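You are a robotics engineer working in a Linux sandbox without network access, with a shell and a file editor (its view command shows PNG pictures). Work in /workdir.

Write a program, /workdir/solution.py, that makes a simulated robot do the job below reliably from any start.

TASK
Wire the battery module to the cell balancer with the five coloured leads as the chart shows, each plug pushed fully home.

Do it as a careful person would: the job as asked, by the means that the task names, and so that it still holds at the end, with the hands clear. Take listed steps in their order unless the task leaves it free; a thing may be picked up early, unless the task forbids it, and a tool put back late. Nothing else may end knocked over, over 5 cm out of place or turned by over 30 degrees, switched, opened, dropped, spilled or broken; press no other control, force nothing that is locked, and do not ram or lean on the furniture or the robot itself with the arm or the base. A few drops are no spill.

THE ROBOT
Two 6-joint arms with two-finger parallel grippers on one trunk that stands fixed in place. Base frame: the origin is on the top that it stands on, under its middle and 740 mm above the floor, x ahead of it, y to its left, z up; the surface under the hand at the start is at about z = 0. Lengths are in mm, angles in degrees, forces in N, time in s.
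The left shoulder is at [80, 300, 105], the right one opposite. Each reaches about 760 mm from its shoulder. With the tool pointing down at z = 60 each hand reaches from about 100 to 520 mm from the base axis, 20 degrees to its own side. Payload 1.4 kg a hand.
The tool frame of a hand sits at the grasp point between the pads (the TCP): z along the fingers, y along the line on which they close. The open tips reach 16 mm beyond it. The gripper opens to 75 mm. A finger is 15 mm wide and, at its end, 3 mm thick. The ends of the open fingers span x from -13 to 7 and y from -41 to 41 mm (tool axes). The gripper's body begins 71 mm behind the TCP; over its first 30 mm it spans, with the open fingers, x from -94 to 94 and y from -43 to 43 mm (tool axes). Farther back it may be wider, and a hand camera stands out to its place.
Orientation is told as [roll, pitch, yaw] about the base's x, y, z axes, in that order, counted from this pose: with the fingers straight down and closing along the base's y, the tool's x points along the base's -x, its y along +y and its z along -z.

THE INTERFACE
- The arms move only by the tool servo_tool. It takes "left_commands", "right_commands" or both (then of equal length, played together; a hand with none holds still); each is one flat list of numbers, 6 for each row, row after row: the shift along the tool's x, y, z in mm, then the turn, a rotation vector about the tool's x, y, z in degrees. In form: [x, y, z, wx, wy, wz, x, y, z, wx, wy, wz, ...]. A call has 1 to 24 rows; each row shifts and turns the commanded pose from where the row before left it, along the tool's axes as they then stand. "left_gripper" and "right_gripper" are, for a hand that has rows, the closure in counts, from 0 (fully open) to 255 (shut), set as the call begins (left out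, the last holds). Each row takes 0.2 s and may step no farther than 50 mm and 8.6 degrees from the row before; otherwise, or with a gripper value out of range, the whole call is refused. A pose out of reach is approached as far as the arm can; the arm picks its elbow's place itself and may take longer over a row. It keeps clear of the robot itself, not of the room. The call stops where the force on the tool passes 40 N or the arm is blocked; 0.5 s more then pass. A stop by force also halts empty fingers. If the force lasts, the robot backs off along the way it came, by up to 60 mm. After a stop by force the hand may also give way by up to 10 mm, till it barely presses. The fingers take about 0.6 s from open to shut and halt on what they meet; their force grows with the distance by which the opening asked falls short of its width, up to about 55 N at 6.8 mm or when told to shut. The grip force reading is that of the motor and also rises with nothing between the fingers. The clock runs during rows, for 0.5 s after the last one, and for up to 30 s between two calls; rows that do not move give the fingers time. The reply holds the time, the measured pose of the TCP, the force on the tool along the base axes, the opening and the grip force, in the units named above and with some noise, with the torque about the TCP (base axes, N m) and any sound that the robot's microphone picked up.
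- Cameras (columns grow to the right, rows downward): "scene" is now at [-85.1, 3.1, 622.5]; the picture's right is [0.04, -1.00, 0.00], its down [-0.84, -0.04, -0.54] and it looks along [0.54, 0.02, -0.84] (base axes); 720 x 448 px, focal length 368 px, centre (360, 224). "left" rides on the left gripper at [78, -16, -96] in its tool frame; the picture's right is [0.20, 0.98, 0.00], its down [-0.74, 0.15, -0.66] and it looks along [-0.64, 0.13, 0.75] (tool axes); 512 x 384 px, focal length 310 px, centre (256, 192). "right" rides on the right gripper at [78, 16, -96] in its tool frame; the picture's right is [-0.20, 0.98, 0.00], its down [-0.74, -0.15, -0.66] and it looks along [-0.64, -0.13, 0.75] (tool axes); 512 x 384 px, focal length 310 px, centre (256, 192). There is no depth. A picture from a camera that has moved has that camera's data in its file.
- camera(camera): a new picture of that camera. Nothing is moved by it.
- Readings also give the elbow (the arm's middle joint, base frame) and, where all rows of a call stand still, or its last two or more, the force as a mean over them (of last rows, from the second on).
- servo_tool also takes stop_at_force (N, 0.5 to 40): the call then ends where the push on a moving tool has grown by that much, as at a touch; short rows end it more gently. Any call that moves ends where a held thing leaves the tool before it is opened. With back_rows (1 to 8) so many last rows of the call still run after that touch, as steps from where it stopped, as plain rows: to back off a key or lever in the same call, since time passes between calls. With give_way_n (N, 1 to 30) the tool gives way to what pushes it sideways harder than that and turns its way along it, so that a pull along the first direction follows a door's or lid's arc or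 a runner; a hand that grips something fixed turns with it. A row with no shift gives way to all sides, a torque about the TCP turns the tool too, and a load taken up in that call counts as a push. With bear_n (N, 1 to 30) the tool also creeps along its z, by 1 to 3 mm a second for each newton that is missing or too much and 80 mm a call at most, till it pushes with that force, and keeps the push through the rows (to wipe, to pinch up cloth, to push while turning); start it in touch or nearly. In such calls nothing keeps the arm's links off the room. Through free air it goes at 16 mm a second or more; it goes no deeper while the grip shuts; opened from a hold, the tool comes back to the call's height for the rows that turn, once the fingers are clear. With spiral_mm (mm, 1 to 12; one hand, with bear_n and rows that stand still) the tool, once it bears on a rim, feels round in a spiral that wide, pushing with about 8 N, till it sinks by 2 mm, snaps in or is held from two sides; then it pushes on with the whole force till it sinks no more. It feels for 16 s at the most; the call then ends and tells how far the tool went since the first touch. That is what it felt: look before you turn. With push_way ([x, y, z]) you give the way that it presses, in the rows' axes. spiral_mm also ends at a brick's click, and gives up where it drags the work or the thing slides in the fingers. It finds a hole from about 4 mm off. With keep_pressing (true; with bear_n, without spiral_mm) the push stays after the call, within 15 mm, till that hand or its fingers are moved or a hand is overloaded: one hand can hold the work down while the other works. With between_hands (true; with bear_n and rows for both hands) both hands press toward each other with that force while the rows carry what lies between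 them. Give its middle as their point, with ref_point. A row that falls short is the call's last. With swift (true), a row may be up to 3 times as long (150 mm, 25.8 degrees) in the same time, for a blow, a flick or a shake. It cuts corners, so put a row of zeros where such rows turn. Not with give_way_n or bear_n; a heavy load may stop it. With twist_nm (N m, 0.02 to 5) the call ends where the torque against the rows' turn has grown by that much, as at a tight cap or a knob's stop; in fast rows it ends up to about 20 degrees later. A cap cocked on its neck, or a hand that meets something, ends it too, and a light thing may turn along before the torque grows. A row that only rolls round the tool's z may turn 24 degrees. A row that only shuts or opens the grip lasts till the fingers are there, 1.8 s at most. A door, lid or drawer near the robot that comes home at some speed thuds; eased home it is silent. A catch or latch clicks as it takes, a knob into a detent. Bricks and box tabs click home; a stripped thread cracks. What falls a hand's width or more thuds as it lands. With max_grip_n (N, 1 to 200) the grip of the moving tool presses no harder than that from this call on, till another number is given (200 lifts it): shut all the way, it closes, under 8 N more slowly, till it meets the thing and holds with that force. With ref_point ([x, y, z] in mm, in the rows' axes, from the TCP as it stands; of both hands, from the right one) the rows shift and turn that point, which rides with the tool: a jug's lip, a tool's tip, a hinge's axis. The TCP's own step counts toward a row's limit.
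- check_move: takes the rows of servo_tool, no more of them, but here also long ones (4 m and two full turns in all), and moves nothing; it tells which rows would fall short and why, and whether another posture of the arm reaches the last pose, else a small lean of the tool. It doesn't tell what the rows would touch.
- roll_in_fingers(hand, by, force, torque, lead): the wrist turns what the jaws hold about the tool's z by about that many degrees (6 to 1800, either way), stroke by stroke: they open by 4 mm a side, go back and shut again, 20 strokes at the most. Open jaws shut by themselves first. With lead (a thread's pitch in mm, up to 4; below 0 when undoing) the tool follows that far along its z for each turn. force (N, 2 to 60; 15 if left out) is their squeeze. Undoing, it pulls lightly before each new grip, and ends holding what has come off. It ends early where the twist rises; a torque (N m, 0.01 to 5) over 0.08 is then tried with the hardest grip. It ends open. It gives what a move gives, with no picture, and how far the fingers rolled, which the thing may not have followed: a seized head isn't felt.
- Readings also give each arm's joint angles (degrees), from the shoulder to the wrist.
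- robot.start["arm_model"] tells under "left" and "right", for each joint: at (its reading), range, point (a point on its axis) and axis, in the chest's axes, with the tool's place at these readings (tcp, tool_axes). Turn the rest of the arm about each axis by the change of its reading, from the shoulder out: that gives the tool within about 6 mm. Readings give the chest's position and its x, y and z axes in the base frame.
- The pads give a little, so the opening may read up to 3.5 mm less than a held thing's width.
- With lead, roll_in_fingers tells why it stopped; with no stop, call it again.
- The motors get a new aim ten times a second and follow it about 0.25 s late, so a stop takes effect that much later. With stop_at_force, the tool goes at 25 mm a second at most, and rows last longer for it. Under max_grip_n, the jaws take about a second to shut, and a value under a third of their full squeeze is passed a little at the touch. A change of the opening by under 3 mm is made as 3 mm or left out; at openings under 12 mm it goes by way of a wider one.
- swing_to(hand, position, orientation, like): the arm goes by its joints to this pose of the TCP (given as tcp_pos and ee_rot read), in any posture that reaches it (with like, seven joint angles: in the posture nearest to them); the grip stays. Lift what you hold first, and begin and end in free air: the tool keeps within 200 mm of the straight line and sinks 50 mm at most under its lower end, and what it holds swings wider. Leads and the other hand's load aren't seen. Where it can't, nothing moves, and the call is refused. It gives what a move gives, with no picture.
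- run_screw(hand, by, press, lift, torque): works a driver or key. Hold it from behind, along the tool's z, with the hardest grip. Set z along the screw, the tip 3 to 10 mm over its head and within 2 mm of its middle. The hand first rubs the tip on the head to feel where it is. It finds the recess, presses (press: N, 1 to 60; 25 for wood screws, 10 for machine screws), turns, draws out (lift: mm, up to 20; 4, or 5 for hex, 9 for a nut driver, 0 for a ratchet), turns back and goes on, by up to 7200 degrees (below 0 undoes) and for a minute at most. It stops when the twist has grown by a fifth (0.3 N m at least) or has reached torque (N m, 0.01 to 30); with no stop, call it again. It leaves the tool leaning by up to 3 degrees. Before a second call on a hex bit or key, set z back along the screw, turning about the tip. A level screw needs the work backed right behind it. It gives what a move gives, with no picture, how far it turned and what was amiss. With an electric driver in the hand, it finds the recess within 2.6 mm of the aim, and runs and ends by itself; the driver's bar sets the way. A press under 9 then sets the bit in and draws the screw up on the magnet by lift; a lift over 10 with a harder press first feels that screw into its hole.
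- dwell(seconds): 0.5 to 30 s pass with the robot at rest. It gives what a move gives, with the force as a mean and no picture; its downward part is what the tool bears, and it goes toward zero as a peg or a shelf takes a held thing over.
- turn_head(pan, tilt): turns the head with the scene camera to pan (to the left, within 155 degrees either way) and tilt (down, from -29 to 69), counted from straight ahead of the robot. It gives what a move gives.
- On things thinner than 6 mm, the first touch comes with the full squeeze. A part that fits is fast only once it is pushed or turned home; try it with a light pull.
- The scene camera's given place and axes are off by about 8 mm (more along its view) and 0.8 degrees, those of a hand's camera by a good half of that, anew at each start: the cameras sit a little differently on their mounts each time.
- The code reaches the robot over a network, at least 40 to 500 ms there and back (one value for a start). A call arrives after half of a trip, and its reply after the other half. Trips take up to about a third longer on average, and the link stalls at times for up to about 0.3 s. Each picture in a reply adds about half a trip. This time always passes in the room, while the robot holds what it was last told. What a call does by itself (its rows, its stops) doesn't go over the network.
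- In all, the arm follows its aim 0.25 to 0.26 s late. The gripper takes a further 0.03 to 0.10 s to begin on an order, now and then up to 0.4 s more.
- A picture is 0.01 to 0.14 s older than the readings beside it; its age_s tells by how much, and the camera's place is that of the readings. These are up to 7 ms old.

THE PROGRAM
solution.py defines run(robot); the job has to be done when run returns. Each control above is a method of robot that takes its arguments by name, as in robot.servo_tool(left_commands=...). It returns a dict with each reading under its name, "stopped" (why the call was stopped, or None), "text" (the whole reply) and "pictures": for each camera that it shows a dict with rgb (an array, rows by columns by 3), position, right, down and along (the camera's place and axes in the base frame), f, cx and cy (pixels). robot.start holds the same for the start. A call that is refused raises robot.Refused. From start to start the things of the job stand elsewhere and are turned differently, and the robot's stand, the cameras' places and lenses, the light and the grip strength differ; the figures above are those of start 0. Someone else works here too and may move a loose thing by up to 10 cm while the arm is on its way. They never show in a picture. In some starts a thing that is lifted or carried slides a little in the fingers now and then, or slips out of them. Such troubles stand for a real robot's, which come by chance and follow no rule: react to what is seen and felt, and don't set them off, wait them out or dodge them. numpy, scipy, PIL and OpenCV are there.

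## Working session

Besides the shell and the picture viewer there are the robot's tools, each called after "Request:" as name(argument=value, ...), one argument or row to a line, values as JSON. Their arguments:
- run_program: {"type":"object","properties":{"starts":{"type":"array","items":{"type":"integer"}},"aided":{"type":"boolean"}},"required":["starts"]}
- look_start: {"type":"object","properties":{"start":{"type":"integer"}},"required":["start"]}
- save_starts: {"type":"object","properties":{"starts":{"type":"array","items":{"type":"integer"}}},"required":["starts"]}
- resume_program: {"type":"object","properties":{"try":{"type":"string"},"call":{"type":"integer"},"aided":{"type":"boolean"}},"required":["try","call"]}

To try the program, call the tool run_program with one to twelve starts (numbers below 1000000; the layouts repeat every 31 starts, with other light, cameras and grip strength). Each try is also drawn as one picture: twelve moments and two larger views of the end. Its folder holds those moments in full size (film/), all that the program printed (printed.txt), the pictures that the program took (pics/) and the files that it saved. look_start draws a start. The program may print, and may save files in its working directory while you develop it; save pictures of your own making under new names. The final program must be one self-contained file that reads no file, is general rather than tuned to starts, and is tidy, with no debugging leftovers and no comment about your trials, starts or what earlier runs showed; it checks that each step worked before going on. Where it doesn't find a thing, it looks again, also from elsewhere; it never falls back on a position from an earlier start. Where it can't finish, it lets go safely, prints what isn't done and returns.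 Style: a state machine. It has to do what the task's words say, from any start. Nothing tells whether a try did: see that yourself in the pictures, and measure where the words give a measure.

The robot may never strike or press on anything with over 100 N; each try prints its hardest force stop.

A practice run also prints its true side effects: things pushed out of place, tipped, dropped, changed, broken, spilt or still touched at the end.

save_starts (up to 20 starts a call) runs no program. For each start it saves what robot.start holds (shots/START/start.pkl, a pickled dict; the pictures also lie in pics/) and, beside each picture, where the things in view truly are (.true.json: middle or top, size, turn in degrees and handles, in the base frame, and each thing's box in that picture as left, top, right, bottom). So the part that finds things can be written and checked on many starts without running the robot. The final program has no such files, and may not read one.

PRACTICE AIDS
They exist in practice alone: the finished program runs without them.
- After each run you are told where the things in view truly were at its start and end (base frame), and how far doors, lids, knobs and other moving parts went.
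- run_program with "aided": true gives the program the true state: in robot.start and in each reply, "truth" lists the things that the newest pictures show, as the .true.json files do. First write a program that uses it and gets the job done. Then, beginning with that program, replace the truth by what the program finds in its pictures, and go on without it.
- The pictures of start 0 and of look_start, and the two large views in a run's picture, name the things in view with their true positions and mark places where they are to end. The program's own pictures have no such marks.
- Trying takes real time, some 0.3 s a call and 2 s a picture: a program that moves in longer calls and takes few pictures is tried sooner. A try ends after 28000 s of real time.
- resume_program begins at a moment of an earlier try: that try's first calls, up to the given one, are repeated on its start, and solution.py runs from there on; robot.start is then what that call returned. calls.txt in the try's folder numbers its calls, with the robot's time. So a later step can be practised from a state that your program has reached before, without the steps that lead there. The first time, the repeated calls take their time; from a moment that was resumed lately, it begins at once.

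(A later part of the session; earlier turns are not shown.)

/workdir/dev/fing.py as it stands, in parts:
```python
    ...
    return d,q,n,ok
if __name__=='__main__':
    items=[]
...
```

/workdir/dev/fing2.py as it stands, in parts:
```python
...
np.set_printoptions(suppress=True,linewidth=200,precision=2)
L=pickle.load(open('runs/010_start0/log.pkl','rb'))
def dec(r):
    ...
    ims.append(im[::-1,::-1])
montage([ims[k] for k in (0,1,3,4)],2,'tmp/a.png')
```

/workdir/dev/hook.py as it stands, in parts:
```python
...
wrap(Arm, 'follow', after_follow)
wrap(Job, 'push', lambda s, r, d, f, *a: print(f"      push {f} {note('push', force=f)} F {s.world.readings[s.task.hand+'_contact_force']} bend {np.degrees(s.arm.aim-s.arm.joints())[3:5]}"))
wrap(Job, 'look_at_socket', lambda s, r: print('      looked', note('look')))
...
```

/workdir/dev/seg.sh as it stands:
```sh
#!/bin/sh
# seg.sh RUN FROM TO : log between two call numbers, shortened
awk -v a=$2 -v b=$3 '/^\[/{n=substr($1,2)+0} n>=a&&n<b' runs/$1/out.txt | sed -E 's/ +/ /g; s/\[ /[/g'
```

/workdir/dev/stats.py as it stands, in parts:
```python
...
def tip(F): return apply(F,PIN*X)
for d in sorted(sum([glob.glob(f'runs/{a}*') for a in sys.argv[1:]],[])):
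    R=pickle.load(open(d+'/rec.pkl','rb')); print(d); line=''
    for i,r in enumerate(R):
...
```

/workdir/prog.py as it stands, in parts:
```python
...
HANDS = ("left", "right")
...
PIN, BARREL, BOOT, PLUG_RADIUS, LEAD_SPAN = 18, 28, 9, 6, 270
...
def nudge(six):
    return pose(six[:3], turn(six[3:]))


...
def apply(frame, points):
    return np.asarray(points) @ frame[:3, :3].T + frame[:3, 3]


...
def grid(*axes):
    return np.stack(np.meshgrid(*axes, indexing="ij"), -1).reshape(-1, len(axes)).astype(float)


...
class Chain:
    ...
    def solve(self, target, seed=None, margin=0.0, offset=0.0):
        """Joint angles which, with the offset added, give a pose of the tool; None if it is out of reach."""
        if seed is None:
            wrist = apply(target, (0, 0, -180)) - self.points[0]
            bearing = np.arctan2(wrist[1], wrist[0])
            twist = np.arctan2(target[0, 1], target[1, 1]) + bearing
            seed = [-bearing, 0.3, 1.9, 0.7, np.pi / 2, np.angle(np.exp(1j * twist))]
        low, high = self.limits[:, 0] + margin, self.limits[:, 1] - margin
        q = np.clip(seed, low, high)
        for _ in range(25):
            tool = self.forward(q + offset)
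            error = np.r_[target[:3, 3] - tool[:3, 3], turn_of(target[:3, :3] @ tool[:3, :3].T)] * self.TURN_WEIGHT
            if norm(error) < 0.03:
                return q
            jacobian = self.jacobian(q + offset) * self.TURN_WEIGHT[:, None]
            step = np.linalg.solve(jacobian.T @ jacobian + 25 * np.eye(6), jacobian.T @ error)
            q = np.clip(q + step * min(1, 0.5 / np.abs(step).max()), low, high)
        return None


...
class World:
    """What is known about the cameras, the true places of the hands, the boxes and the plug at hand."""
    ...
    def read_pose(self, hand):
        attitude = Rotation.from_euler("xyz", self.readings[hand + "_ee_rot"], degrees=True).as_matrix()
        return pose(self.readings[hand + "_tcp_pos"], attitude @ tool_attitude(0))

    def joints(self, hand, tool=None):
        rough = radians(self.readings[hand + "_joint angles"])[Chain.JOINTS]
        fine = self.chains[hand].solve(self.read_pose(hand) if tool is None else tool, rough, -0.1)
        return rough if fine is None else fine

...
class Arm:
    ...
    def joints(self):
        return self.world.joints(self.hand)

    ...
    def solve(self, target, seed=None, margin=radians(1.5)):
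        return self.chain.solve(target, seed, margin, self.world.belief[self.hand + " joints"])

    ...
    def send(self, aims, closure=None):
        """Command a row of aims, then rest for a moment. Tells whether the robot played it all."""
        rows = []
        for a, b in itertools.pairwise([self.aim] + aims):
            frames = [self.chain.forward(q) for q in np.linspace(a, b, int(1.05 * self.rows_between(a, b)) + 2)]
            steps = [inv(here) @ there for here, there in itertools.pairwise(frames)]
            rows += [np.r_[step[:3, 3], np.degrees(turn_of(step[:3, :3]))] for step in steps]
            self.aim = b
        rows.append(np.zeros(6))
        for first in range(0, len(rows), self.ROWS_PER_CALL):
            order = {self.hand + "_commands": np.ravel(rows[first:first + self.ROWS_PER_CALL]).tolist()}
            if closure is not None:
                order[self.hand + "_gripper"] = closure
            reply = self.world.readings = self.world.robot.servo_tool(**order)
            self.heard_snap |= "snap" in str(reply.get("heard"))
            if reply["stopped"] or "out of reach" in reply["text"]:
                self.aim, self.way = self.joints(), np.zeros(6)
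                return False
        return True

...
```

```bash
cd /workdir; sh dev/seg.sh 013_start3 133 175 | grep -v "fit\[" | sed -E 's/move n=[0-9]+ at \[[^]]*\] err \[[^]]*\] /mv /' | cut -c1-130 | head -40
```

```text
[136] t=215.8 carry
 mv 
 mv 
 looked tip [-20.1 5.7 35.5] true [-21. 4.5 36. ] p-3 h-1
 tip [-20.1 5.7 35.5] true [-21. 4.5 36. ] p-3 h-1 w 10.5 [0. 0. 0.] [0. 0.]
[139] t=220.6 enter
 mv tip [-23. -1.9 0.9] true [-24. -4.5 1. ] p-3 h-1
 looked tip [-25.4 -4.1 -0. ] true [-24. -4.5 1. ] p-3 h-1
 mv tip [-11.7 0.5 1.4] true [-11. 0. 1.6] p-2 h-2
 looked tip [-12.4 0.9 1.5] true [-11. 0. 1.6] p-2 h-2
 mv tip [-8.5 -0.7 -0.1] true [-7. -2. 0.6] p-2 h-2
 mv tip [-4.3 0.7 0.2] true [-2. 0.5 1. ] p-3 h-1
 mv tip [-1.5 -1.3 -3. ] true [-0. -1. -1.] p-3 h0
 mv tip [-1.4 -1.6 -3.5] true [0.9 -1.5 -0.5] p-4 h1
 mv tip [-1.3 -2.4 -5.3] true [0.9 -2. -2. ] p-5 h2
 push (4, 0, 0) tip [-1.1 -2.1 -5.4] true [0.9 -2. -2. ] p-5 h2 F [-13.2, -1.3, 0.8] bend [-6.4 0.2]
 push (10, 0, 0) tip [-0.5 -2.4 -5.9] true [0.9 -2.6 -2. ] p-5 h3 F [-22.2, -0.8, 2.1] bend [-12.2 0.9]
 mv tip [-7.7 -5.9 -7.4] true [-5. -8. -6.9] p-1 h-2
 mv tip [-21.2 -0.7 -0.4] true [-19. -3. -0.4] p-2 h-2
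 looked tip [-20.8 -1.9 -0.7] true [-19. -3. -0.4] p-2 h-2
 mv tip [-11.7 1. -1.3] true [-10. 1.5 -0.4] p-2 h-1
 looked tip [-11.4 2.4 -0.9] true [-10. 1.5 -0.4] p-2 h-1
 mv tip [-8.5 0.9 -0.3] true [-7. 0.5 0.6] p-2 h-1
 mv tip [-4.5 -0.2 0.2] true [-3. -0.5 1.6] p-2 h-1
 mv tip [3.9 0.7 1.6] true [5. 0.5 2.6] p-2 h-1
 mv tip [4.7 0.8 1.5] true [6. 0.5 2.6] p-2 h-1
 mv tip [5.9 0.7 1.5] true [7. 1. 2.6] p-2 h0
 push (4, 0, 0) tip [9.3 0.8 1.4] true [10. 0.5 2.6] p-2 h-1 F [-7.9, -0.8, 0.1] bend [-4.3 0.3]
 push (10, 0, 0) tip [11.8 1. 1.6] true [12. 0. 2.6] p-2 h0 F [-16.5, -1.9, 0.8] bend [-9.1 1. ]
 mv tip [8.6 1.9 2.8] true [11. -0.4 0.6] p-0 h-3
 mv tip [7.5 0.8 3.4] true [10.9 -0.9 0.1] p1 h-4
 looked tip [8.1 -0.5 3.3] true [10.9 -0.9 0.1] p1 h-4
 mv tip [3. 0.8 6.4] true [11. -0.4 0.6] p-0 h-3
 looked tip [3.4 0.7 6.3] true [11. -0.4 1.1] p-1 h-3
 mv tip [0.7 2.3 5.6] true [11. -0.4 1.1] p-1 h-3
 mv tip [0.5 2.5 4.7] true [11. -0.4 1.1] p-1 h-3
 mv tip [0.4 2.6 4.4] true [11. -0.4 1.1] p-1 h-3
 mv tip [-46.1 -9.5 -21.2] true [-38.2 -7.4 -13.7] p-12 h12
 mv tip [-50.9 -14. -29.2] true [-44.4 -10. -20.2] p-13 h13
 mv tip [-47.5 -11.4 -28.4] true [-41.4 -7. -19.2] p-13 h13
```

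```bash
cd /workdir; sh dev/seg.sh 013_start8 22 110 | grep -v "fit\[" | sed -E 's/move n=[0-9]+ at \[[^]]*\] err \[[^]]*\]/mv/; s/ F \[.*//; s/tip //; s/push //' | cut -c1-75 | head -66 | paste - - -; sh dev/seg.sh 013_start8 22 50 | grep "fit\[" | head -8
```

```text
[24] t=55.5 enter	 mv [-21.5 1.5 -1. ] true [-26.3 3.5 -0.4] p2 h1	 looked [-19.9 3.3 -0.7] true [-26.3 3.5 -0.4] p2 h1
 mv [-12.2 1.7 -1. ] true [-19.6 -0.7 -0.4] p2 h0	 looked [-12.9 0.4 -1.4] true [-19.6 -0.7 -0.4] p2 h0	 mv [-7.1 -1.7 1.3] true [-13.8 -2.3 2.2] p3 h0
 mv [-2.7 0.3 1.8] true [-9.6 -0.7 2.2] p3 h0	 mv [-1. 0.1 0.6] true [-7.6 -0.9 1.2] p3 h0	 mv [3.6 0.8 0.9] true [-3.5 -0.3 1.2] p3 h0
 mv [7. 0.4 0.1] true [-0.5 -0.7 1.2] p3 h0	 mv [7.9 0.8 -2.1] true [0.5 -1.2 -0.4] p2 h-1	 (4, 0, 0) [8.4 1.9 -0.8] true [0.5 -1.2 -0.4] p2 h-1
 (10, 0, 0) [9.9 4.2 0.8] true [0.5 -1.2 0.1] p1 h-1	 mv [-10.7 2.1 -7.2] true [-16.2 2.5 -4.9] p1 h-1	 mv [-24.2 1.4 -3.9] true [-29.3 2.4 -3.4] p2 h0
 looked [-21.7 2.9 -4.4] true [-29.3 2.4 -3.4] p2 h0	 mv [-10.6 -2.4 3.5] true [-20.2 -5.1 3.2] p3 h1	 looked [-10.5 -3.8 2.8] true [-20.2 -5.1 3.2] p3 h1
 mv [-4.1 -2.9 2.4] true [-14. -3.8 4.2] p3 h1	 mv [-5.8 2.1 -1.6] true [-14.6 0.3 1.2] p3 h1	 mv [-2.3 0. 0.3] true [-11.7 -1. 2.2] p3 h1
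 mv [2.3 1.7 -0.5] true [-7.5 0.6 1.2] p3 h1	 mv [7.1 1.9 -0. ] true [-2.5 0. 2.2] p3 h1	 mv [9.3 3.4 -1.1] true [-0.3 1.8 1.2] p3 h1
 (4, 0, 0) [10.4 4.6 0.4] true [0.7 1.7 1.2] p3 h1	 (10, 0, 0) [11.7 7. 2. ] true [0.7 1.2 2.6] p2 h0	 mv [-9.3 6.8 -2. ] true [-16.8 7.6 -0.8] p3 h1
 mv [-22.4 0.1 -2.1] true [-30.6 1. -0.8] p3 h1	 looked [-20.9 1.5 -1.8] true [-30.6 1. -0.8] p3 h1	 mv [-12. -0.8 -1.3] true [-23. -3.4 0.2] p3 h2
 looked [-12.1 -2.2 -1. ] true [-23. -3.4 0.2] p3 h2	 mv [-6.5 -0.5 -2.8] true [-16.8 -1.5 -1.8] p3 h1	 mv [-3.5 1.3 -2.4] true [-14.6 0.3 -1.8] p3 h1
 mv [-2.4 0.1 -1.1] true [-12.7 -0.9 0.2] p3 h1	 mv [3.6 0.9 -1.6] true [-7.6 -0.4 -0.8] p3 h1	 mv [7. 0.4 -2.4] true [-3.6 -0.9 -0.8] p3 h1
 mv [9.2 0.8 -2.5] true [-1.6 -1.1 -0.8] p3 h1	 (4, 0, 0) [11.8 0.1 0.1] true [0.2 -2.3 -0.3] p4 h1	 (10, 0, 0) [13. 2.5 1.9] true [0.3 -2.7 0.2] p3 h0
 mv [-10.2 1. -2.3] true [-19.4 1.8 -1.8] p3 h1	 mv [-23. 4. -1.9] true [-32.1 5.2 -1.8] p3 h1	 looked [-22.4 5.9 -2.7] true [-32.1 5.2 -1.8] p3 h1
 mv [-10.3 0.7 2.2] true [-21.9 -2. 2.7] p4 h1	 looked [-10.5 -0.8 2.8] true [-21.9 -2. 2.7] p4 h1	 mv [-6.2 2.7 0.2] true [-17.5 2.1 0.7] p4 h2
 mv [-4.9 2.3 -1.5] true [-16.4 1.5 0.2] p3 h1	 mv [-3.3 1.8 -0.1] true [-14.6 0.3 0.2] p3 h1	 mv [3.1 3.1 -0.2] true [-8.4 1.7 0.7] p4 h1
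 mv [8. 3.9 -0.2] true [-3.2 3.1 1.2] p3 h1	 mv [11.5 4.3 1. ] true [-0.2 2.8 2.2] p3 h1	 (4, 0, 0) [12.2 5.8 2.3] true [-0.2 2.8 2.2] p3 h1
 (10, 0, 0) [13.4 8.1 3.7] true [-0.2 2.3 3.2] p3 h0	 mv [-8.1 8.4 0.2] true [-17.7 8.7 1.2] p3 h1	 mv [-22.3 -0.8 0. ] true [-31.8 -0.9 1.2] p3 h1
 looked [-21.6 0.7 0.4] true [-31.8 -0.9 1.2] p3 h1	 mv [-9.9 -2.6 -0.5] true [-22.1 -4.9 0.2] p3 h1	 looked [-10.7 -3.9 -0.7] true [-22.1 -4.9 0.2] p3 h1
 mv [-7.5 -1.9 0.8] true [-18. -3.4 2.2] p3 h1	 mv [-6.1 -2.8 -0.4] true [-17.1 -4.5 1.2] p3 h1	 mv [3.2 -0.8 0.3] true [-7.8 -2.4 2.2] p3 h1
 mv [7.8 -1.6 0.4] true [-3.9 -2.8 1.7] p4 h1	 mv [10. -2.2 1. ] true [-1. -4.1 1.7] p4 h1	 (4, 0, 0) [11.7 -2.5 1.7] true [-0.1 -4.8 1.7] p4 h2
 (10, 0, 0) [13. -0.2 3.8] true [-0. -5.7 2.2] p3 h0	 mv [-9.1 -3.3 -0.9] true [-18.9 -3.3 0.2] p3 h1	 mv [-22.9 -0.8 1.3] true [-32.8 -0.8 1.2] p3 h1
 fit[26] plug n=27 hits=0.37 REJ d=[0. -0. -0.] [0. 0. 0.]
 fit[26] module n=139 hits=0.67 ok d=[-1.8 -2.3 -0. ] [-0.2 -0.3 -0.4]
 fit[28] plug n=27 hits=0.44 REJ d=[0. 0. 0.] [0. 0. 0.]
 fit[28] module n=127 hits=0.74 ok d=[1. 1.6 0.5] [-0. -0. 0.2]
 fit[40] plug n=27 hits=0.63 ok d=[2. 0.1 -0.3] [0.1 -0.3 -0.6]
 fit[40] module n=135 hits=0.64 ok d=[-0.9 -1.9 0.4] [-0.1 -0.1 -0.3]
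 fit[42] plug n=37 hits=0.51 ok d=[1.1 0.2 -0.2] [0. -0. -0.3]
 fit[42] module n=129 hits=0.73 ok d=[1.1 1.7 0.6] [0.1 -0. 0.2]
```

```bash
cd /workdir
cat > dev/joint.py <<'E'
# rebuild the robot-side command for every call; save (q_cmd path, q_meas) for free-air analysis
import sys,pickle,glob; sys.path.insert(0,'.')
from prog import *
class R: pass
def load(d):
    L=pickle.load(open(d+'/log.pkl','rb')); r=R(); r.start=L[0][2]; w=World(r); out={h:[] for h in HANDS}
    T={h:w.read_pose(h) for h in HANDS}; Q={h:w.joints(h) for h in HANDS}; epoch={h:0 for h in HANDS}
    for i,(n,k,rep) in enumerate(L):
        if n!='servo_tool': continue
        before={h:w.joints(h) for h in HANDS}; w.readings=rep
        for h in HANDS:
            if h+'_commands' not in k: continue
            path=[Q[h]]
            for row in np.reshape(k[h+'_commands'],(-1,6)):
                T[h]=T[h]@nudge(np.r_[row[:3],radians(row[3:])]); q=w.chains[h].solve(T[h],path[-1],-.3); path.append(path[-1] if q is None else q)
            Q[h]=path[-1]; bad=bool(rep['stopped']) or 'out of reach' in rep['text']
            if not bad: out[h].append(dict(call=i,path=np.array(path),q0=before[h],q=w.joints(h),epoch=epoch[h],F=np.array(rep[h+'_contact_force']),z=rep[h+'_tcp_pos'][2]))
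            else: T[h]=w.read_pose(h); Q[h]=w.joints(h); epoch[h]+=1
    return out
if __name__=='__main__':
    import matplotlib; matplotlib.use('Agg'); import matplotlib.pyplot as plt
    D={d:load(d) for a in sys.argv[1:] for d in sorted(glob.glob(f'runs/{a}*'))}; pickle.dump(D,open('tmp/joint.pkl','wb'))
    fig,ax=plt.subplots(len(D),6,figsize=(19,2.6*len(D)))
    for row,(d,o) in zip(ax,D.items()):
        rec=pickle.load(open(d+'/rec.pkl','rb')); free={r['call'] for r in rec if r['kind']=='move' and r['free'] and r['tru'] is not None and apply(r['tru'],PIN*X)[0]<-2}
        for h,c in zip(HANDS,'br'):
            S=[s for s in o[h] if s['call'] in free and s['epoch']==0]
            if not S: continue
            e=np.degrees([s['path'][-1]-s['q'] for s in S]); m=np.degrees([s['q']-s['q0'] for s in S])
            for j in range(6): row[j].plot(np.clip(m[:,j],-3,3),e[:,j],c+'.',ms=4); row[j].set_ylim(-1.3,1.3); row[j].grid(True)
    plt.tight_layout(); plt.savefig('tmp/a.png',dpi=90)
E
python3 dev/joint.py 013 && echo ok
```

```text
Traceback (most recent call last):
  File "/workdir/dev/joint.py", line 21, in <module>
    import matplotlib; matplotlib.use('Agg'); import matplotlib.pyplot as plt
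    ^^^^^^^^^^^^^^^^^
ModuleNotFoundError: No module named 'matplotlib'
```

```bash
cd /workdir && ls -la . src dev && wc -l src/*.py
```

```text
.:
total 188
drwxr-xr-x  9 agent agent  4096 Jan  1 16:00 .
drwxr-xr-x 22 root  root   4096 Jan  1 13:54 ..
drwxr-xr-x  2 agent agent  4096 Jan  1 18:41 dev
-rw-r--r--  1 agent agent  1199 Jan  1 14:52 out.txt
drwxr-xr-x  2 agent agent  4096 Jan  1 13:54 pics
-rw-r--r--  1 agent agent 66086 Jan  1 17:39 prog.py
drwxr-xr-x 20 agent agent  4096 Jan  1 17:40 runs
drwxr-xr-x 42 agent agent  4096 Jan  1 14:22 shots
-rw-r--r--  1 agent agent 72736 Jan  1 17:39 solution.py
drwxr-xr-x  2 agent agent  4096 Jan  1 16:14 src
drwxr-xr-x  3 agent agent  4096 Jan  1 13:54 start0
drwxr-xr-x  2 agent agent  4096 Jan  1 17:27 tmp
-rw-r--r--  1 agent agent   661 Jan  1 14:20 tools_m.py

dev:
total 196
drwxr-xr-x 2 agent agent 4096 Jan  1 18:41 .
drwxr-xr-x 9 agent agent 4096 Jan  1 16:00 ..
-rw-r--r-- 1 agent agent  813 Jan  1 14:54 ba.py
-rwxr-xr-x 1 agent agent  206 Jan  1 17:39 build.sh
-rw-r--r-- 1 agent agent 1887 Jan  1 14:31 calib1.py
-rw-r--r-- 1 agent agent 1380 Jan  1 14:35 calib2.py
-rw-r--r-- 1 agent agent 1366 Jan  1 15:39 col.py
-rw-r--r-- 1 agent agent  995 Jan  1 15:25 d3.py
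-rw-r--r-- 1 agent agent 1274 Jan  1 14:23 e1.py
-rw-r--r-- 1 agent agent 1220 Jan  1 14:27 e2.py
-rw-r--r-- 1 agent agent 1477 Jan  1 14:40 e3.py
-rw-r--r-- 1 agent agent 3474 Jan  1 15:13 e4.py
-rw-r--r-- 1 agent agent 1142 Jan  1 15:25 e5.py
-rw-r--r-- 1 agent agent 1012 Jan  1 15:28 e6.py
-rw-r--r-- 1 agent agent 1836 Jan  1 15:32 e7.py
-rw-r--r-- 1 agent agent  334 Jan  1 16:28 ed.py
-rw-r--r-- 1 agent agent 1259 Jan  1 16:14 fake.py
-rw-r--r-- 1 agent agent 3441 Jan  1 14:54 fing.py
-rw-r--r-- 1 agent agent 1336 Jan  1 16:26 fing2.py
-rw-r--r-- 1 agent agent  784 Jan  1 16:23 force.py
-rw-r--r-- 1 agent agent 6616 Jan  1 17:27 hook.py
-rw-r--r-- 1 agent agent 1204 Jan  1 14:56 hull.py
-rw-r--r-- 1 agent agent 2103 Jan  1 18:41 joint.py
-rw-r--r-- 1 agent agent 1510 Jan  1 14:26 kin.py
-rw-r--r-- 1 agent agent 1380 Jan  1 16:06 layouts.py
-rw-r--r-- 1 agent agent 3954 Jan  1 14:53 lib0.py
-rw-r--r-- 1 agent agent 1401 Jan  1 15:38 noise.py
-rw-r--r-- 1 agent agent  474 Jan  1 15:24 pics.py
-rw-r--r-- 1 agent agent 2503 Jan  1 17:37 plan.py
-rw-r--r-- 1 agent agent  945 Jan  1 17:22 probe.py
-rw-r--r-- 1 agent agent  639 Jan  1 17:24 probe_an.py
-rw-r--r-- 1 agent agent 1127 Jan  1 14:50 prof.py
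-rw-r--r-- 1 agent agent  743 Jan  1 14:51 prof2.py
-rw-r--r-- 1 agent agent   94 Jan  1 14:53 quiet.py
-rw-r--r-- 1 agent agent 1250 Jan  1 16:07 reach.py
-rw-r--r-- 1 agent agent 1086 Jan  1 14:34 rect.py
-rw-r--r-- 1 agent agent 2192 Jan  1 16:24 replay.py
-rw-r--r-- 1 agent agent 1939 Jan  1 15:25 res17.py
-rw-r--r-- 1 agent agent  176 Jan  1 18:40 seg.sh
-rw-r--r-- 1 agent agent 1309 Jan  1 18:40 stats.py
-rw-r--r-- 1 agent agent 1340 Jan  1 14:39 stiff.py
-rw-r--r-- 1 agent agent  203 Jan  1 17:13 sum.sh
-rw-r--r-- 1 agent agent  375 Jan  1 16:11 t_chart.py
-rw-r--r-- 1 agent agent 1065 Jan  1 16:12 t_chart2.py
-rw-r--r-- 1 agent agent 1223 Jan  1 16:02 t_layer.py
-rw-r--r-- 1 agent agent 1833 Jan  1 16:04 t_plug.py
-rw-r--r-- 1 agent agent 2215 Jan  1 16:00 t_scene.py
-rw-r--r-- 1 agent agent 3598 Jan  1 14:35 track.py

src:
total 84
drwxr-xr-x 2 agent agent  4096 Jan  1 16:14 .
drwxr-xr-x 9 agent agent  4096 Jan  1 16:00 ..
-rw-r--r-- 1 agent agent  8465 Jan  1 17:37 a_geometry.py
-rw-r--r-- 1 agent agent 21230 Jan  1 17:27 b_sight.py
-rw-r--r-- 1 agent agent  6894 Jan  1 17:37 c_world.py
-rw-r--r-- 1 agent agent  9855 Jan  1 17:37 d_motion.py
-rw-r--r-- 1 agent agent 19642 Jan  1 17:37 e_job.py
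  213 src/a_geometry.py
  387 src/b_sight.py
  145 src/c_world.py
  203 src/d_motion.py
  412 src/e_job.py
 1360 total
```

```bash
cd /workdir && cat src/a_geometry.py src/d_motion.py
```

```text
"""Wire a battery module to a cell balancer with five banana leads, as the chart shows.

The program has four layers:
  geometry  shapes of the things, of the hands and of the arms,
  sight     one Gaussian belief about cameras, arms and things, fitted to edges in the pictures,
  motion    paths, fine moves and pushes for arms whose joints are soft and have friction,
  job       a state machine that takes the plugs one by one and pushes each home.

Lengths are in mm, angles in radians, forces in N. A pose is a 4 x 4 matrix. The frame of a plug
lies in the front of its barrel with x along the pin, that of a socket in its mouth with x inward,
that of a box under the middle of its front face with x inward.
"""
import functools
import itertools
from collections import namedtuple

import cv2
import numpy as np
from numpy import radians
from numpy.linalg import inv, norm
from scipy.spatial.transform import Rotation

# ---------------------------------------------------------------- geometry

X, Y, Z = np.eye(3)
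HANDS = ("left", "right")
COLOURS = ("black", "red", "white", "yellow", "blue")
ROWS = range(len(COLOURS))

Box = namedtuple("Box", "width depth face_top top light_face socket_names")
BOXES = {
    "module": Box(198.5, 135, 97.4, 114, True, ("B-", "B1", "B2", "B3", "B+")),
    "balancer": Box(204, 150, 122, 122, False, ("COM", "1", "2", "3", "4")),
}
FOOT, SOCKET_HEIGHT, SOCKET_PITCH, DISC_RADIUS, HOLE_RADIUS = 0.8, 39.4, 34, 9.4, 1.8
PIN, BARREL, BOOT, PLUG_RADIUS, LEAD_SPAN = 18, 28, 9, 6, 270

FINGER_TIP = np.array([7.3, 0, 13.5])
FINGER_SLANT = -0.082
FINGER_STATIONS = np.array([0, 4, 10, 18, 26, 34, 42, 50, 58, 85])
FINGER_THICKNESS = np.array([2.2, 2.7, 3.4, 4.3, 5.0, 6.9, 9.7, 12.3, 14.9, 40])
FINGER_BREADTH = np.array([14.1, 18.2, 24.4, 30.9, 37.1, 43.3, 49.6, 55.9, 62.2, 85])
CAMERA_MIDDLE, CAMERA_HALF = np.array([93, 16, -108]), 12
GRIP_PLACE = -16
POSTS, POST_RADII = np.array([(10, 0), (60, 300), (60, -300)]), np.array([36, 66, 66])
ARM_PLATE, HEAD_PLATE = Box(234, 114, 22, 22, False, ()), Box(110, 110, 40, 40, False, ())
PLATES = ((ARM_PLATE, (3, 300)), (ARM_PLATE, (3, -300)), (HEAD_PLATE, (-45, 0)))


def turn(vector):
    return cv2.Rodrigues(np.asarray(vector, float))[0]


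def turn_of(matrix):
    return cv2.Rodrigues(np.ascontiguousarray(matrix))[0].ravel()


def pose(position=(0, 0, 0), rotation=np.eye(3)):
    result = np.eye(4)
    result[:3, :3], result[:3, 3] = rotation, position
    return result


def nudge(six):
    return pose(six[:3], turn(six[3:]))


def upright(x, y, heading, z=0):
    return pose((x, y, z), turn(heading * Z))


def heading_of(frame):
    return np.arctan2(frame[1, 0], frame[0, 0])


def apply(frame, points):
    return np.asarray(points) @ frame[:3, :3].T + frame[:3, 3]


def shifted(frame, vector):
    return pose(frame[:3, 3] + vector, frame[:3, :3])


def distance(a, b):
    return norm(a[:3, 3] - b[:3, 3])


def rolled(angle):
    return pose(rotation=turn(angle * X))


def grid(*axes):
    return np.stack(np.meshgrid(*axes, indexing="ij"), -1).reshape(-1, len(axes)).astype(float)


def tool_attitude(pitch):
    """Fingers down and closing along y, then swung forward by the pitch."""
    return turn(-pitch * Y) @ np.diag([-1.0, 1, -1])


def socket_in_box(row):
    return pose((0, (2 - row) * SOCKET_PITCH, SOCKET_HEIGHT))


def box_bounds(box):
    return np.array([0, -box.width / 2, 0]), np.array([box.depth, box.width / 2, box.top])


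def box_gap(box, frame, points):
    """Distance of each point from a box, negative inside it."""
    low, high = box_bounds(box)
    local = apply(inv(frame), points)
    beyond = np.maximum(low - local, local - high)
    return norm(np.maximum(beyond, 0), axis=-1) + np.minimum(beyond.max(-1), 0)


def hidden_by_box(box, frame, eye, points, margin=0):
    low, high = box_bounds(box)
    start = apply(inv(frame), eye)
    ray = apply(inv(frame), points) - start + 1e-9
    a, b = (low - margin - start) / ray, (high + margin - start) / ray
    enter, leave = np.minimum(a, b).max(-1), np.maximum(a, b).min(-1)
    return (enter < leave) & (enter < 1) & (leave > 0)


def on_finger(points):
    """From a finger's own axes, which start at its tip, to the tool frame."""
    return np.asarray(points, float) @ turn(FINGER_SLANT * Y).T + FINGER_TIP


def finger_points(width, side, breadth=FINGER_BREADTH, thickness=FINGER_THICKNESS):
    """Points on one finger in the tool frame, by station from the tip on."""
    return on_finger([[(-share * b, side * (width / 2 + t * (1 - 0.5 * share) * outer), -a)
                       for share in np.linspace(0, 1, 6) for outer in (0, 1)]
                      for a, t, b in zip(FINGER_STATIONS, thickness, breadth)])


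def body_points():
    return grid(np.linspace(-94, 20, 9), np.linspace(-43, 43, 7), (-68, -101))


def plug_points(front=PIN):
    return grid((front, -BARREL - BOOT), (-PLUG_RADIUS, PLUG_RADIUS), (-PLUG_RADIUS, PLUG_RADIUS))


def grip_on_plug(pitch, lean=0.0, width=2 * PLUG_RADIUS):
    """The tool in the frame of a lying plug: the fingertips beside the barrel and down on the table."""
    attitude, up = turn(lean * X) @ tool_attitude(pitch), turn(lean * X) @ Z
    tips = np.vstack([finger_points(width, side)[0] for side in (-1, 1)]) @ attitude.T
    return pose((GRIP_PLACE - tips[:, 0].mean()) * X - (PLUG_RADIUS + tips[:, 2].min()) / up[2] * up, attitude)


@functools.cache
def hand_points(hand, width):
    """Points on the outside of a hand, in its tool frame."""
    hull = (FINGER_BREADTH[0] + 1.27 * np.minimum(FINGER_STATIONS, 70), FINGER_THICKNESS[0] + 0.22 * FINGER_STATIONS)
    fingers = [finger_points(width, side, *hull).reshape(-1, 3) for side in (-1, 1)]
    camera = CAMERA_MIDDLE * (1, -1 if hand == "left" else 1, 1) + CAMERA_HALF * grid(*[(-1, 1)] * 3)
    wrist = grid((-40, 0, 40), (-40, 0, 40), (-125, -150, -200))
    return np.vstack([*fingers, body_points(), camera, wrist])


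class Chain:
    """Kinematics of one six-joint arm."""
    JOINTS = [0, 1, 3, 4, 5, 6]
    TURN_WEIGHT = np.array([1, 1, 1, 200, 200, 200.0])

    def __init__(self, start, hand):
        model, chest = start["arm_model"][hand], np.array(start["chest position"])
        self.rest = radians(model["at"])[self.JOINTS]
        self.limits = radians(model["range"])[self.JOINTS]
        self.points = np.array(model["point"])[self.JOINTS] + chest
        axes = np.array(model["axis"], float)[self.JOINTS]
        self.axes = axes / norm(axes, axis=1, keepdims=True)
        self.tool = pose(model["tcp"] + chest, Rotation.from_matrix(np.transpose(model["tool_axes"])).as_matrix())

    def links(self, q):
        """The tool's pose, and a point and the axis of each joint."""
        rotation, shift = np.eye(3), np.zeros(3)
        points, axes = np.empty((6, 3)), np.empty((6, 3))
        for i in range(6):
            points[i], axes[i] = rotation @ self.points[i] + shift, rotation @ self.axes[i]
            rotation = rotation @ turn(self.axes[i] * (q[i] - self.rest[i]))
            shift = points[i] - rotation @ self.points[i]
        return pose(shift, rotation) @ self.tool, points, axes

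    def forward(self, q):
        return self.links(q)[0]

    def jacobian(self, q, point=(0, 0, 0)):
        tool, points, axes = self.links(q)
        return np.vstack([np.cross(axes, apply(tool, point) - points).T, axes.T])

    def solve(self, target, seed=None, margin=0.0, offset=0.0):
        """Joint angles which, with the offset added, give a pose of the tool; None if it is out of reach."""
        if seed is None:
            wrist = apply(target, (0, 0, -180)) - self.points[0]
            bearing = np.arctan2(wrist[1], wrist[0])
            twist = np.arctan2(target[0, 1], target[1, 1]) + bearing
            seed = [-bearing, 0.3, 1.9, 0.7, np.pi / 2, np.angle(np.exp(1j * twist))]
        low, high = self.limits[:, 0] + margin, self.limits[:, 1] - margin
        q = np.clip(seed, low, high)
        for _ in range(25):
            tool = self.forward(q + offset)
            error = np.r_[target[:3, 3] - tool[:3, 3], turn_of(target[:3, :3] @ tool[:3, :3].T)] * self.TURN_WEIGHT
            if norm(error) < 0.03:
                return q
            jacobian = self.jacobian(q + offset) * self.TURN_WEIGHT[:, None]
            step = np.linalg.solve(jacobian.T @ jacobian + 25 * np.eye(6), jacobian.T @ error)
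            q = np.clip(q + step * min(1, 0.5 / np.abs(step).max()), low, high)
        return None


# ---------------------------------------------------------------- motion

SHUT = 255


class Setback(Exception):
    """A step did not work."""


def closure_for(width):
    return int(round((74.9 - width) * 3.39))


class Arm:
    """One arm. Its joints are springs with friction: each trails its aim by some slack, and bends under load."""
    SLACK = radians([0.25, 0.47, 0.55, 0.7, 0.48, 0.3])
    STIFFNESS = 1000.0 * np.array([80, 80, 80, 10, 10, 10])
    MOST_BEND = radians(27)
    LEAST_ELBOW, LEAST_REACH = radians(18), 260
    DETOURS = ((45, 0), (90, 0), (0, 170), (45, 170), (100, 190))
    ROW_SHIFT, ROW_TURN, ROWS_PER_CALL = 45, radians(8), 24

    def __init__(self, world, hand):
        self.world, self.hand, self.chain = world, hand, world.chains[hand]
        self.side = 1 if hand == "left" else -1
        self.aim, self.slack, self.way = self.joints(), self.SLACK.copy(), np.zeros(6)
        self.heard_snap = False

    def joints(self):
        return self.world.joints(self.hand)

    def tool(self, q=None):
        return self.world.tool(self.hand, q)

    def width(self):
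        return self.world.width(self.hand)

    def solve(self, target, seed=None, margin=radians(1.5)):
        return self.chain.solve(target, seed, margin, self.world.belief[self.hand + " joints"])

    def parked(self):
        bearing = self.side * radians(55)
        return self.solve(upright(60, self.side * 300, bearing) @ pose((230, 0, 170), tool_attitude(radians(25))))

    def clearance(self, q, width):
        """The least gap between the hand, with what it holds, and the boxes, their plugs or the robot's own stand."""
        points = hand_points(self.hand, round(width))
        if self.world.holder == self.hand:
            points = np.vstack([points, apply(self.world.plug(), plug_points())])
        points = apply(self.tool(q), points)
        gaps = [box_gap(BOXES[name], frame, points).min() for name, frame in self.world.boxes().items()]
        gaps += [box_gap(plate, upright(*place, 0), points).min() for plate, place in PLATES]
        for frame in self.world.seated_plugs():
            local = apply(inv(frame), points)
            gaps.append(norm(local - np.outer(np.clip(local[:, 0], -BARREL, 0), X), axis=1).min() - PLUG_RADIUS + 3)
        return min(gaps + [(norm(points[:, None, :2] - POSTS, axis=-1) - POST_RADII).min()])

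    def reaches(self, target, width, gap=6):
        """A posture for a pose that is well within reach and clear of things, or None."""
        q = self.solve(target, margin=radians(4))
        return q if q is not None and q[2] > self.LEAST_ELBOW and self.clearance(q, width) > gap else None

    def rows_between(self, a, b):
        step = inv(self.chain.forward(a)) @ self.chain.forward(b)
        return max(norm(step[:3, 3]) / self.ROW_SHIFT, norm(turn_of(step[:3, :3])) / self.ROW_TURN)

    def line(self, a, b):
        """Joint angles that ease the tool from one posture to another, straight except where that leads too near the shoulder."""
        axis = self.chain.points[0] * (1, 1, 0)
        start, end = (self.tool(q)[:3, 3] - axis for q in (a, b))
        least = min(self.LEAST_REACH, norm(start[:2]), norm(end[:2]))
        path = []
        for share in np.linspace(0, 1, int(1.6 * self.rows_between(a, b)) + 3)[1:-1]:
            share = share * share * (3 - 2 * share)
            q, place = a + share * (b - a), start + share * (end - start)
            place[:2] *= max(1, least / norm(place[:2]))
            even = self.solve(pose(axis + place, self.tool(q)[:3, :3]), q, 0)
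            path.append(q if even is None else even)
        return path + [b]

    def raised(self, tool, rise, seed=None):
        """A pose above the given one, drawn toward the shoulder as far as the arm's length asks for."""
        homeward = (self.chain.points[0] - tool[:3, 3]) * (1, 1, 0)
        for length in (0, 15, 30, 50):
            target = shifted(tool, rise * Z + length * homeward / norm(homeward))
            q = self.solve(target, self.joints() if seed is None else seed)
            if q is not None and q[2] > self.LEAST_ELBOW:
                break
        return target

    def path(self, stops):
        return [q for a, b in itertools.pairwise([self.joints()] + stops) for q in self.line(a, b)]

    def detours(self, q):
        """Ways out of a posture, by rising and drawing back from the boxes, each with its length."""
        tool, back = self.tool(q), -self.world.box("balancer")[:3, 0]
        yield 0, []
        for length, height in self.DETOURS:
            place = self.raised(shifted(tool, length * back), max(height - tool[2, 3], 0), q)
            via = self.solve(place, q)
            if via is not None and distance(place, tool) > 10:
                yield distance(place, tool), [via]

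    def route(self, goal, width):
        """A path to the goal: the shortest that keeps well clear of things, else the one that keeps clearest."""
        ends = (self.joints(), goal)
        gaps = [self.clearance(q, width) for q in ends]
        best, widest = None, min(gaps + [4]) - 3
        for (_, first), (_, last) in sorted(itertools.product(*map(self.detours, ends)), key=lambda pair: pair[0][0] + pair[1][0]):
            path = self.path(first + last + [goal])
            along = np.linspace(0, len(path) - 1, len(path))
            wanted = np.minimum(18, np.minimum(gaps[0] - 2 + 1.5 * along, gaps[1] - 2 + 1.5 * along[::-1]))
            met = np.array([self.clearance(q, width) for q in path])
            if all(met > wanted):
                return path
            if met.min() > widest:
                best, widest = path, met.min()
        if best is None:
            raise Setback("there is no clear way")
        return best

    def send(self, aims, closure=None):
        """Command a row of aims, then rest for a moment. Tells whether the robot played it all."""
        rows = []
        for a, b in itertools.pairwise([self.aim] + aims):
            frames = [self.chain.forward(q) for q in np.linspace(a, b, int(1.05 * self.rows_between(a, b)) + 2)]
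            steps = [inv(here) @ there for here, there in itertools.pairwise(frames)]
            rows += [np.r_[step[:3, 3], np.degrees(turn_of(step[:3, :3]))] for step in steps]
            self.aim = b
        rows.append(np.zeros(6))
        for first in range(0, len(rows), self.ROWS_PER_CALL):
            order = {self.hand + "_commands": np.ravel(rows[first:first + self.ROWS_PER_CALL]).tolist()}
            if closure is not None:
                order[self.hand + "_gripper"] = closure
            reply = self.world.readings = self.world.robot.servo_tool(**order)
            self.heard_snap |= "snap" in str(reply.get("heard"))
            if reply["stopped"] or "out of reach" in reply["text"]:
                self.aim, self.way = self.joints(), np.zeros(6)
                return False
        return True

    def follow(self, path, closure=None, load=0.0, free=True):
        """Move along a path, leading each joint by its slack; in free air, learn from where the joints end up."""
        mark, way_before = self.joints(), self.way
        lead, aims = self.aim - mark if free else self.way * self.slack, []
        for q in path:
            moves = np.abs(q - mark) > radians(0.06)
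            self.way, mark = np.where(moves, np.sign(q - mark), self.way), np.where(moves, q, mark)
            lead = np.where(moves, self.way * self.slack, lead)
            aims.append(q + lead + load)
        if not self.send(aims, closure):
            raise Setback("the arm was stopped")
        if free:
            short = path[-1] - self.joints()
            turned = (self.way * way_before < 0) & (len(path) < 4)
            self.slack = np.clip(self.slack + 0.2 * turned * self.way * short, 0.6 * self.SLACK, 1.5 * self.SLACK)
            self.aim = self.aim - short + np.clip(0.4 * short, -radians(0.15), radians(0.15))

    def near(self, target, seed=None):
        q = self.solve(target, self.joints() if seed is None else seed, 0)
        if q is None:
            raise Setback("a pose is out of reach")
        return q

    def move(self, *targets, closure=None, free=True):
        self.follow(self.path([self.near(target) for target in targets]), closure, free=free)

    def travel(self, goal, width=None):
        self.follow(self.route(goal, width or self.width()), width and closure_for(width))

    def settle(self, target, tolerance):
        for _ in range(3):
            self.move(target)
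            if distance(self.tool(), target) < tolerance:
                break

    def grip(self, closure):
        self.send([self.aim] * 3, closure)

    def bend(self, q, force, point):
        """How far the joints' aims have to lie ahead for a point of the tool to push with this force."""
        return self.chain.jacobian(q + self.world.belief[self.hand + " joints"], point)[:3].T @ force / self.STIFFNESS

    def share_allowed(self, q, bend):
        """How many times a bend fits into what the joints can take."""
        room = np.where(bend > 0, self.chain.limits[:, 1] - q, q - self.chain.limits[:, 0]) - radians(2)
        return (np.clip(room, 0, self.MOST_BEND) / (np.abs(bend) + 1e-9)).min()

    def strength(self, q, way, point):
        """The greatest force with which a point of the tool can push that way."""
        return self.share_allowed(q, self.bend(q, way, point))

    def push(self, target, force, point):
        """Hold the tool at a pose while a point of it pushes. Tells whether that went without a stop."""
        q, now = self.near(target), self.joints()
        bend = q + self.way * self.slack + self.bend(q, force, point) - now
        return self.send([now + bend * min(1, self.share_allowed(now, bend))])

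    def relax(self):
        self.send([self.joints()])
        self.way = np.zeros(6)
```

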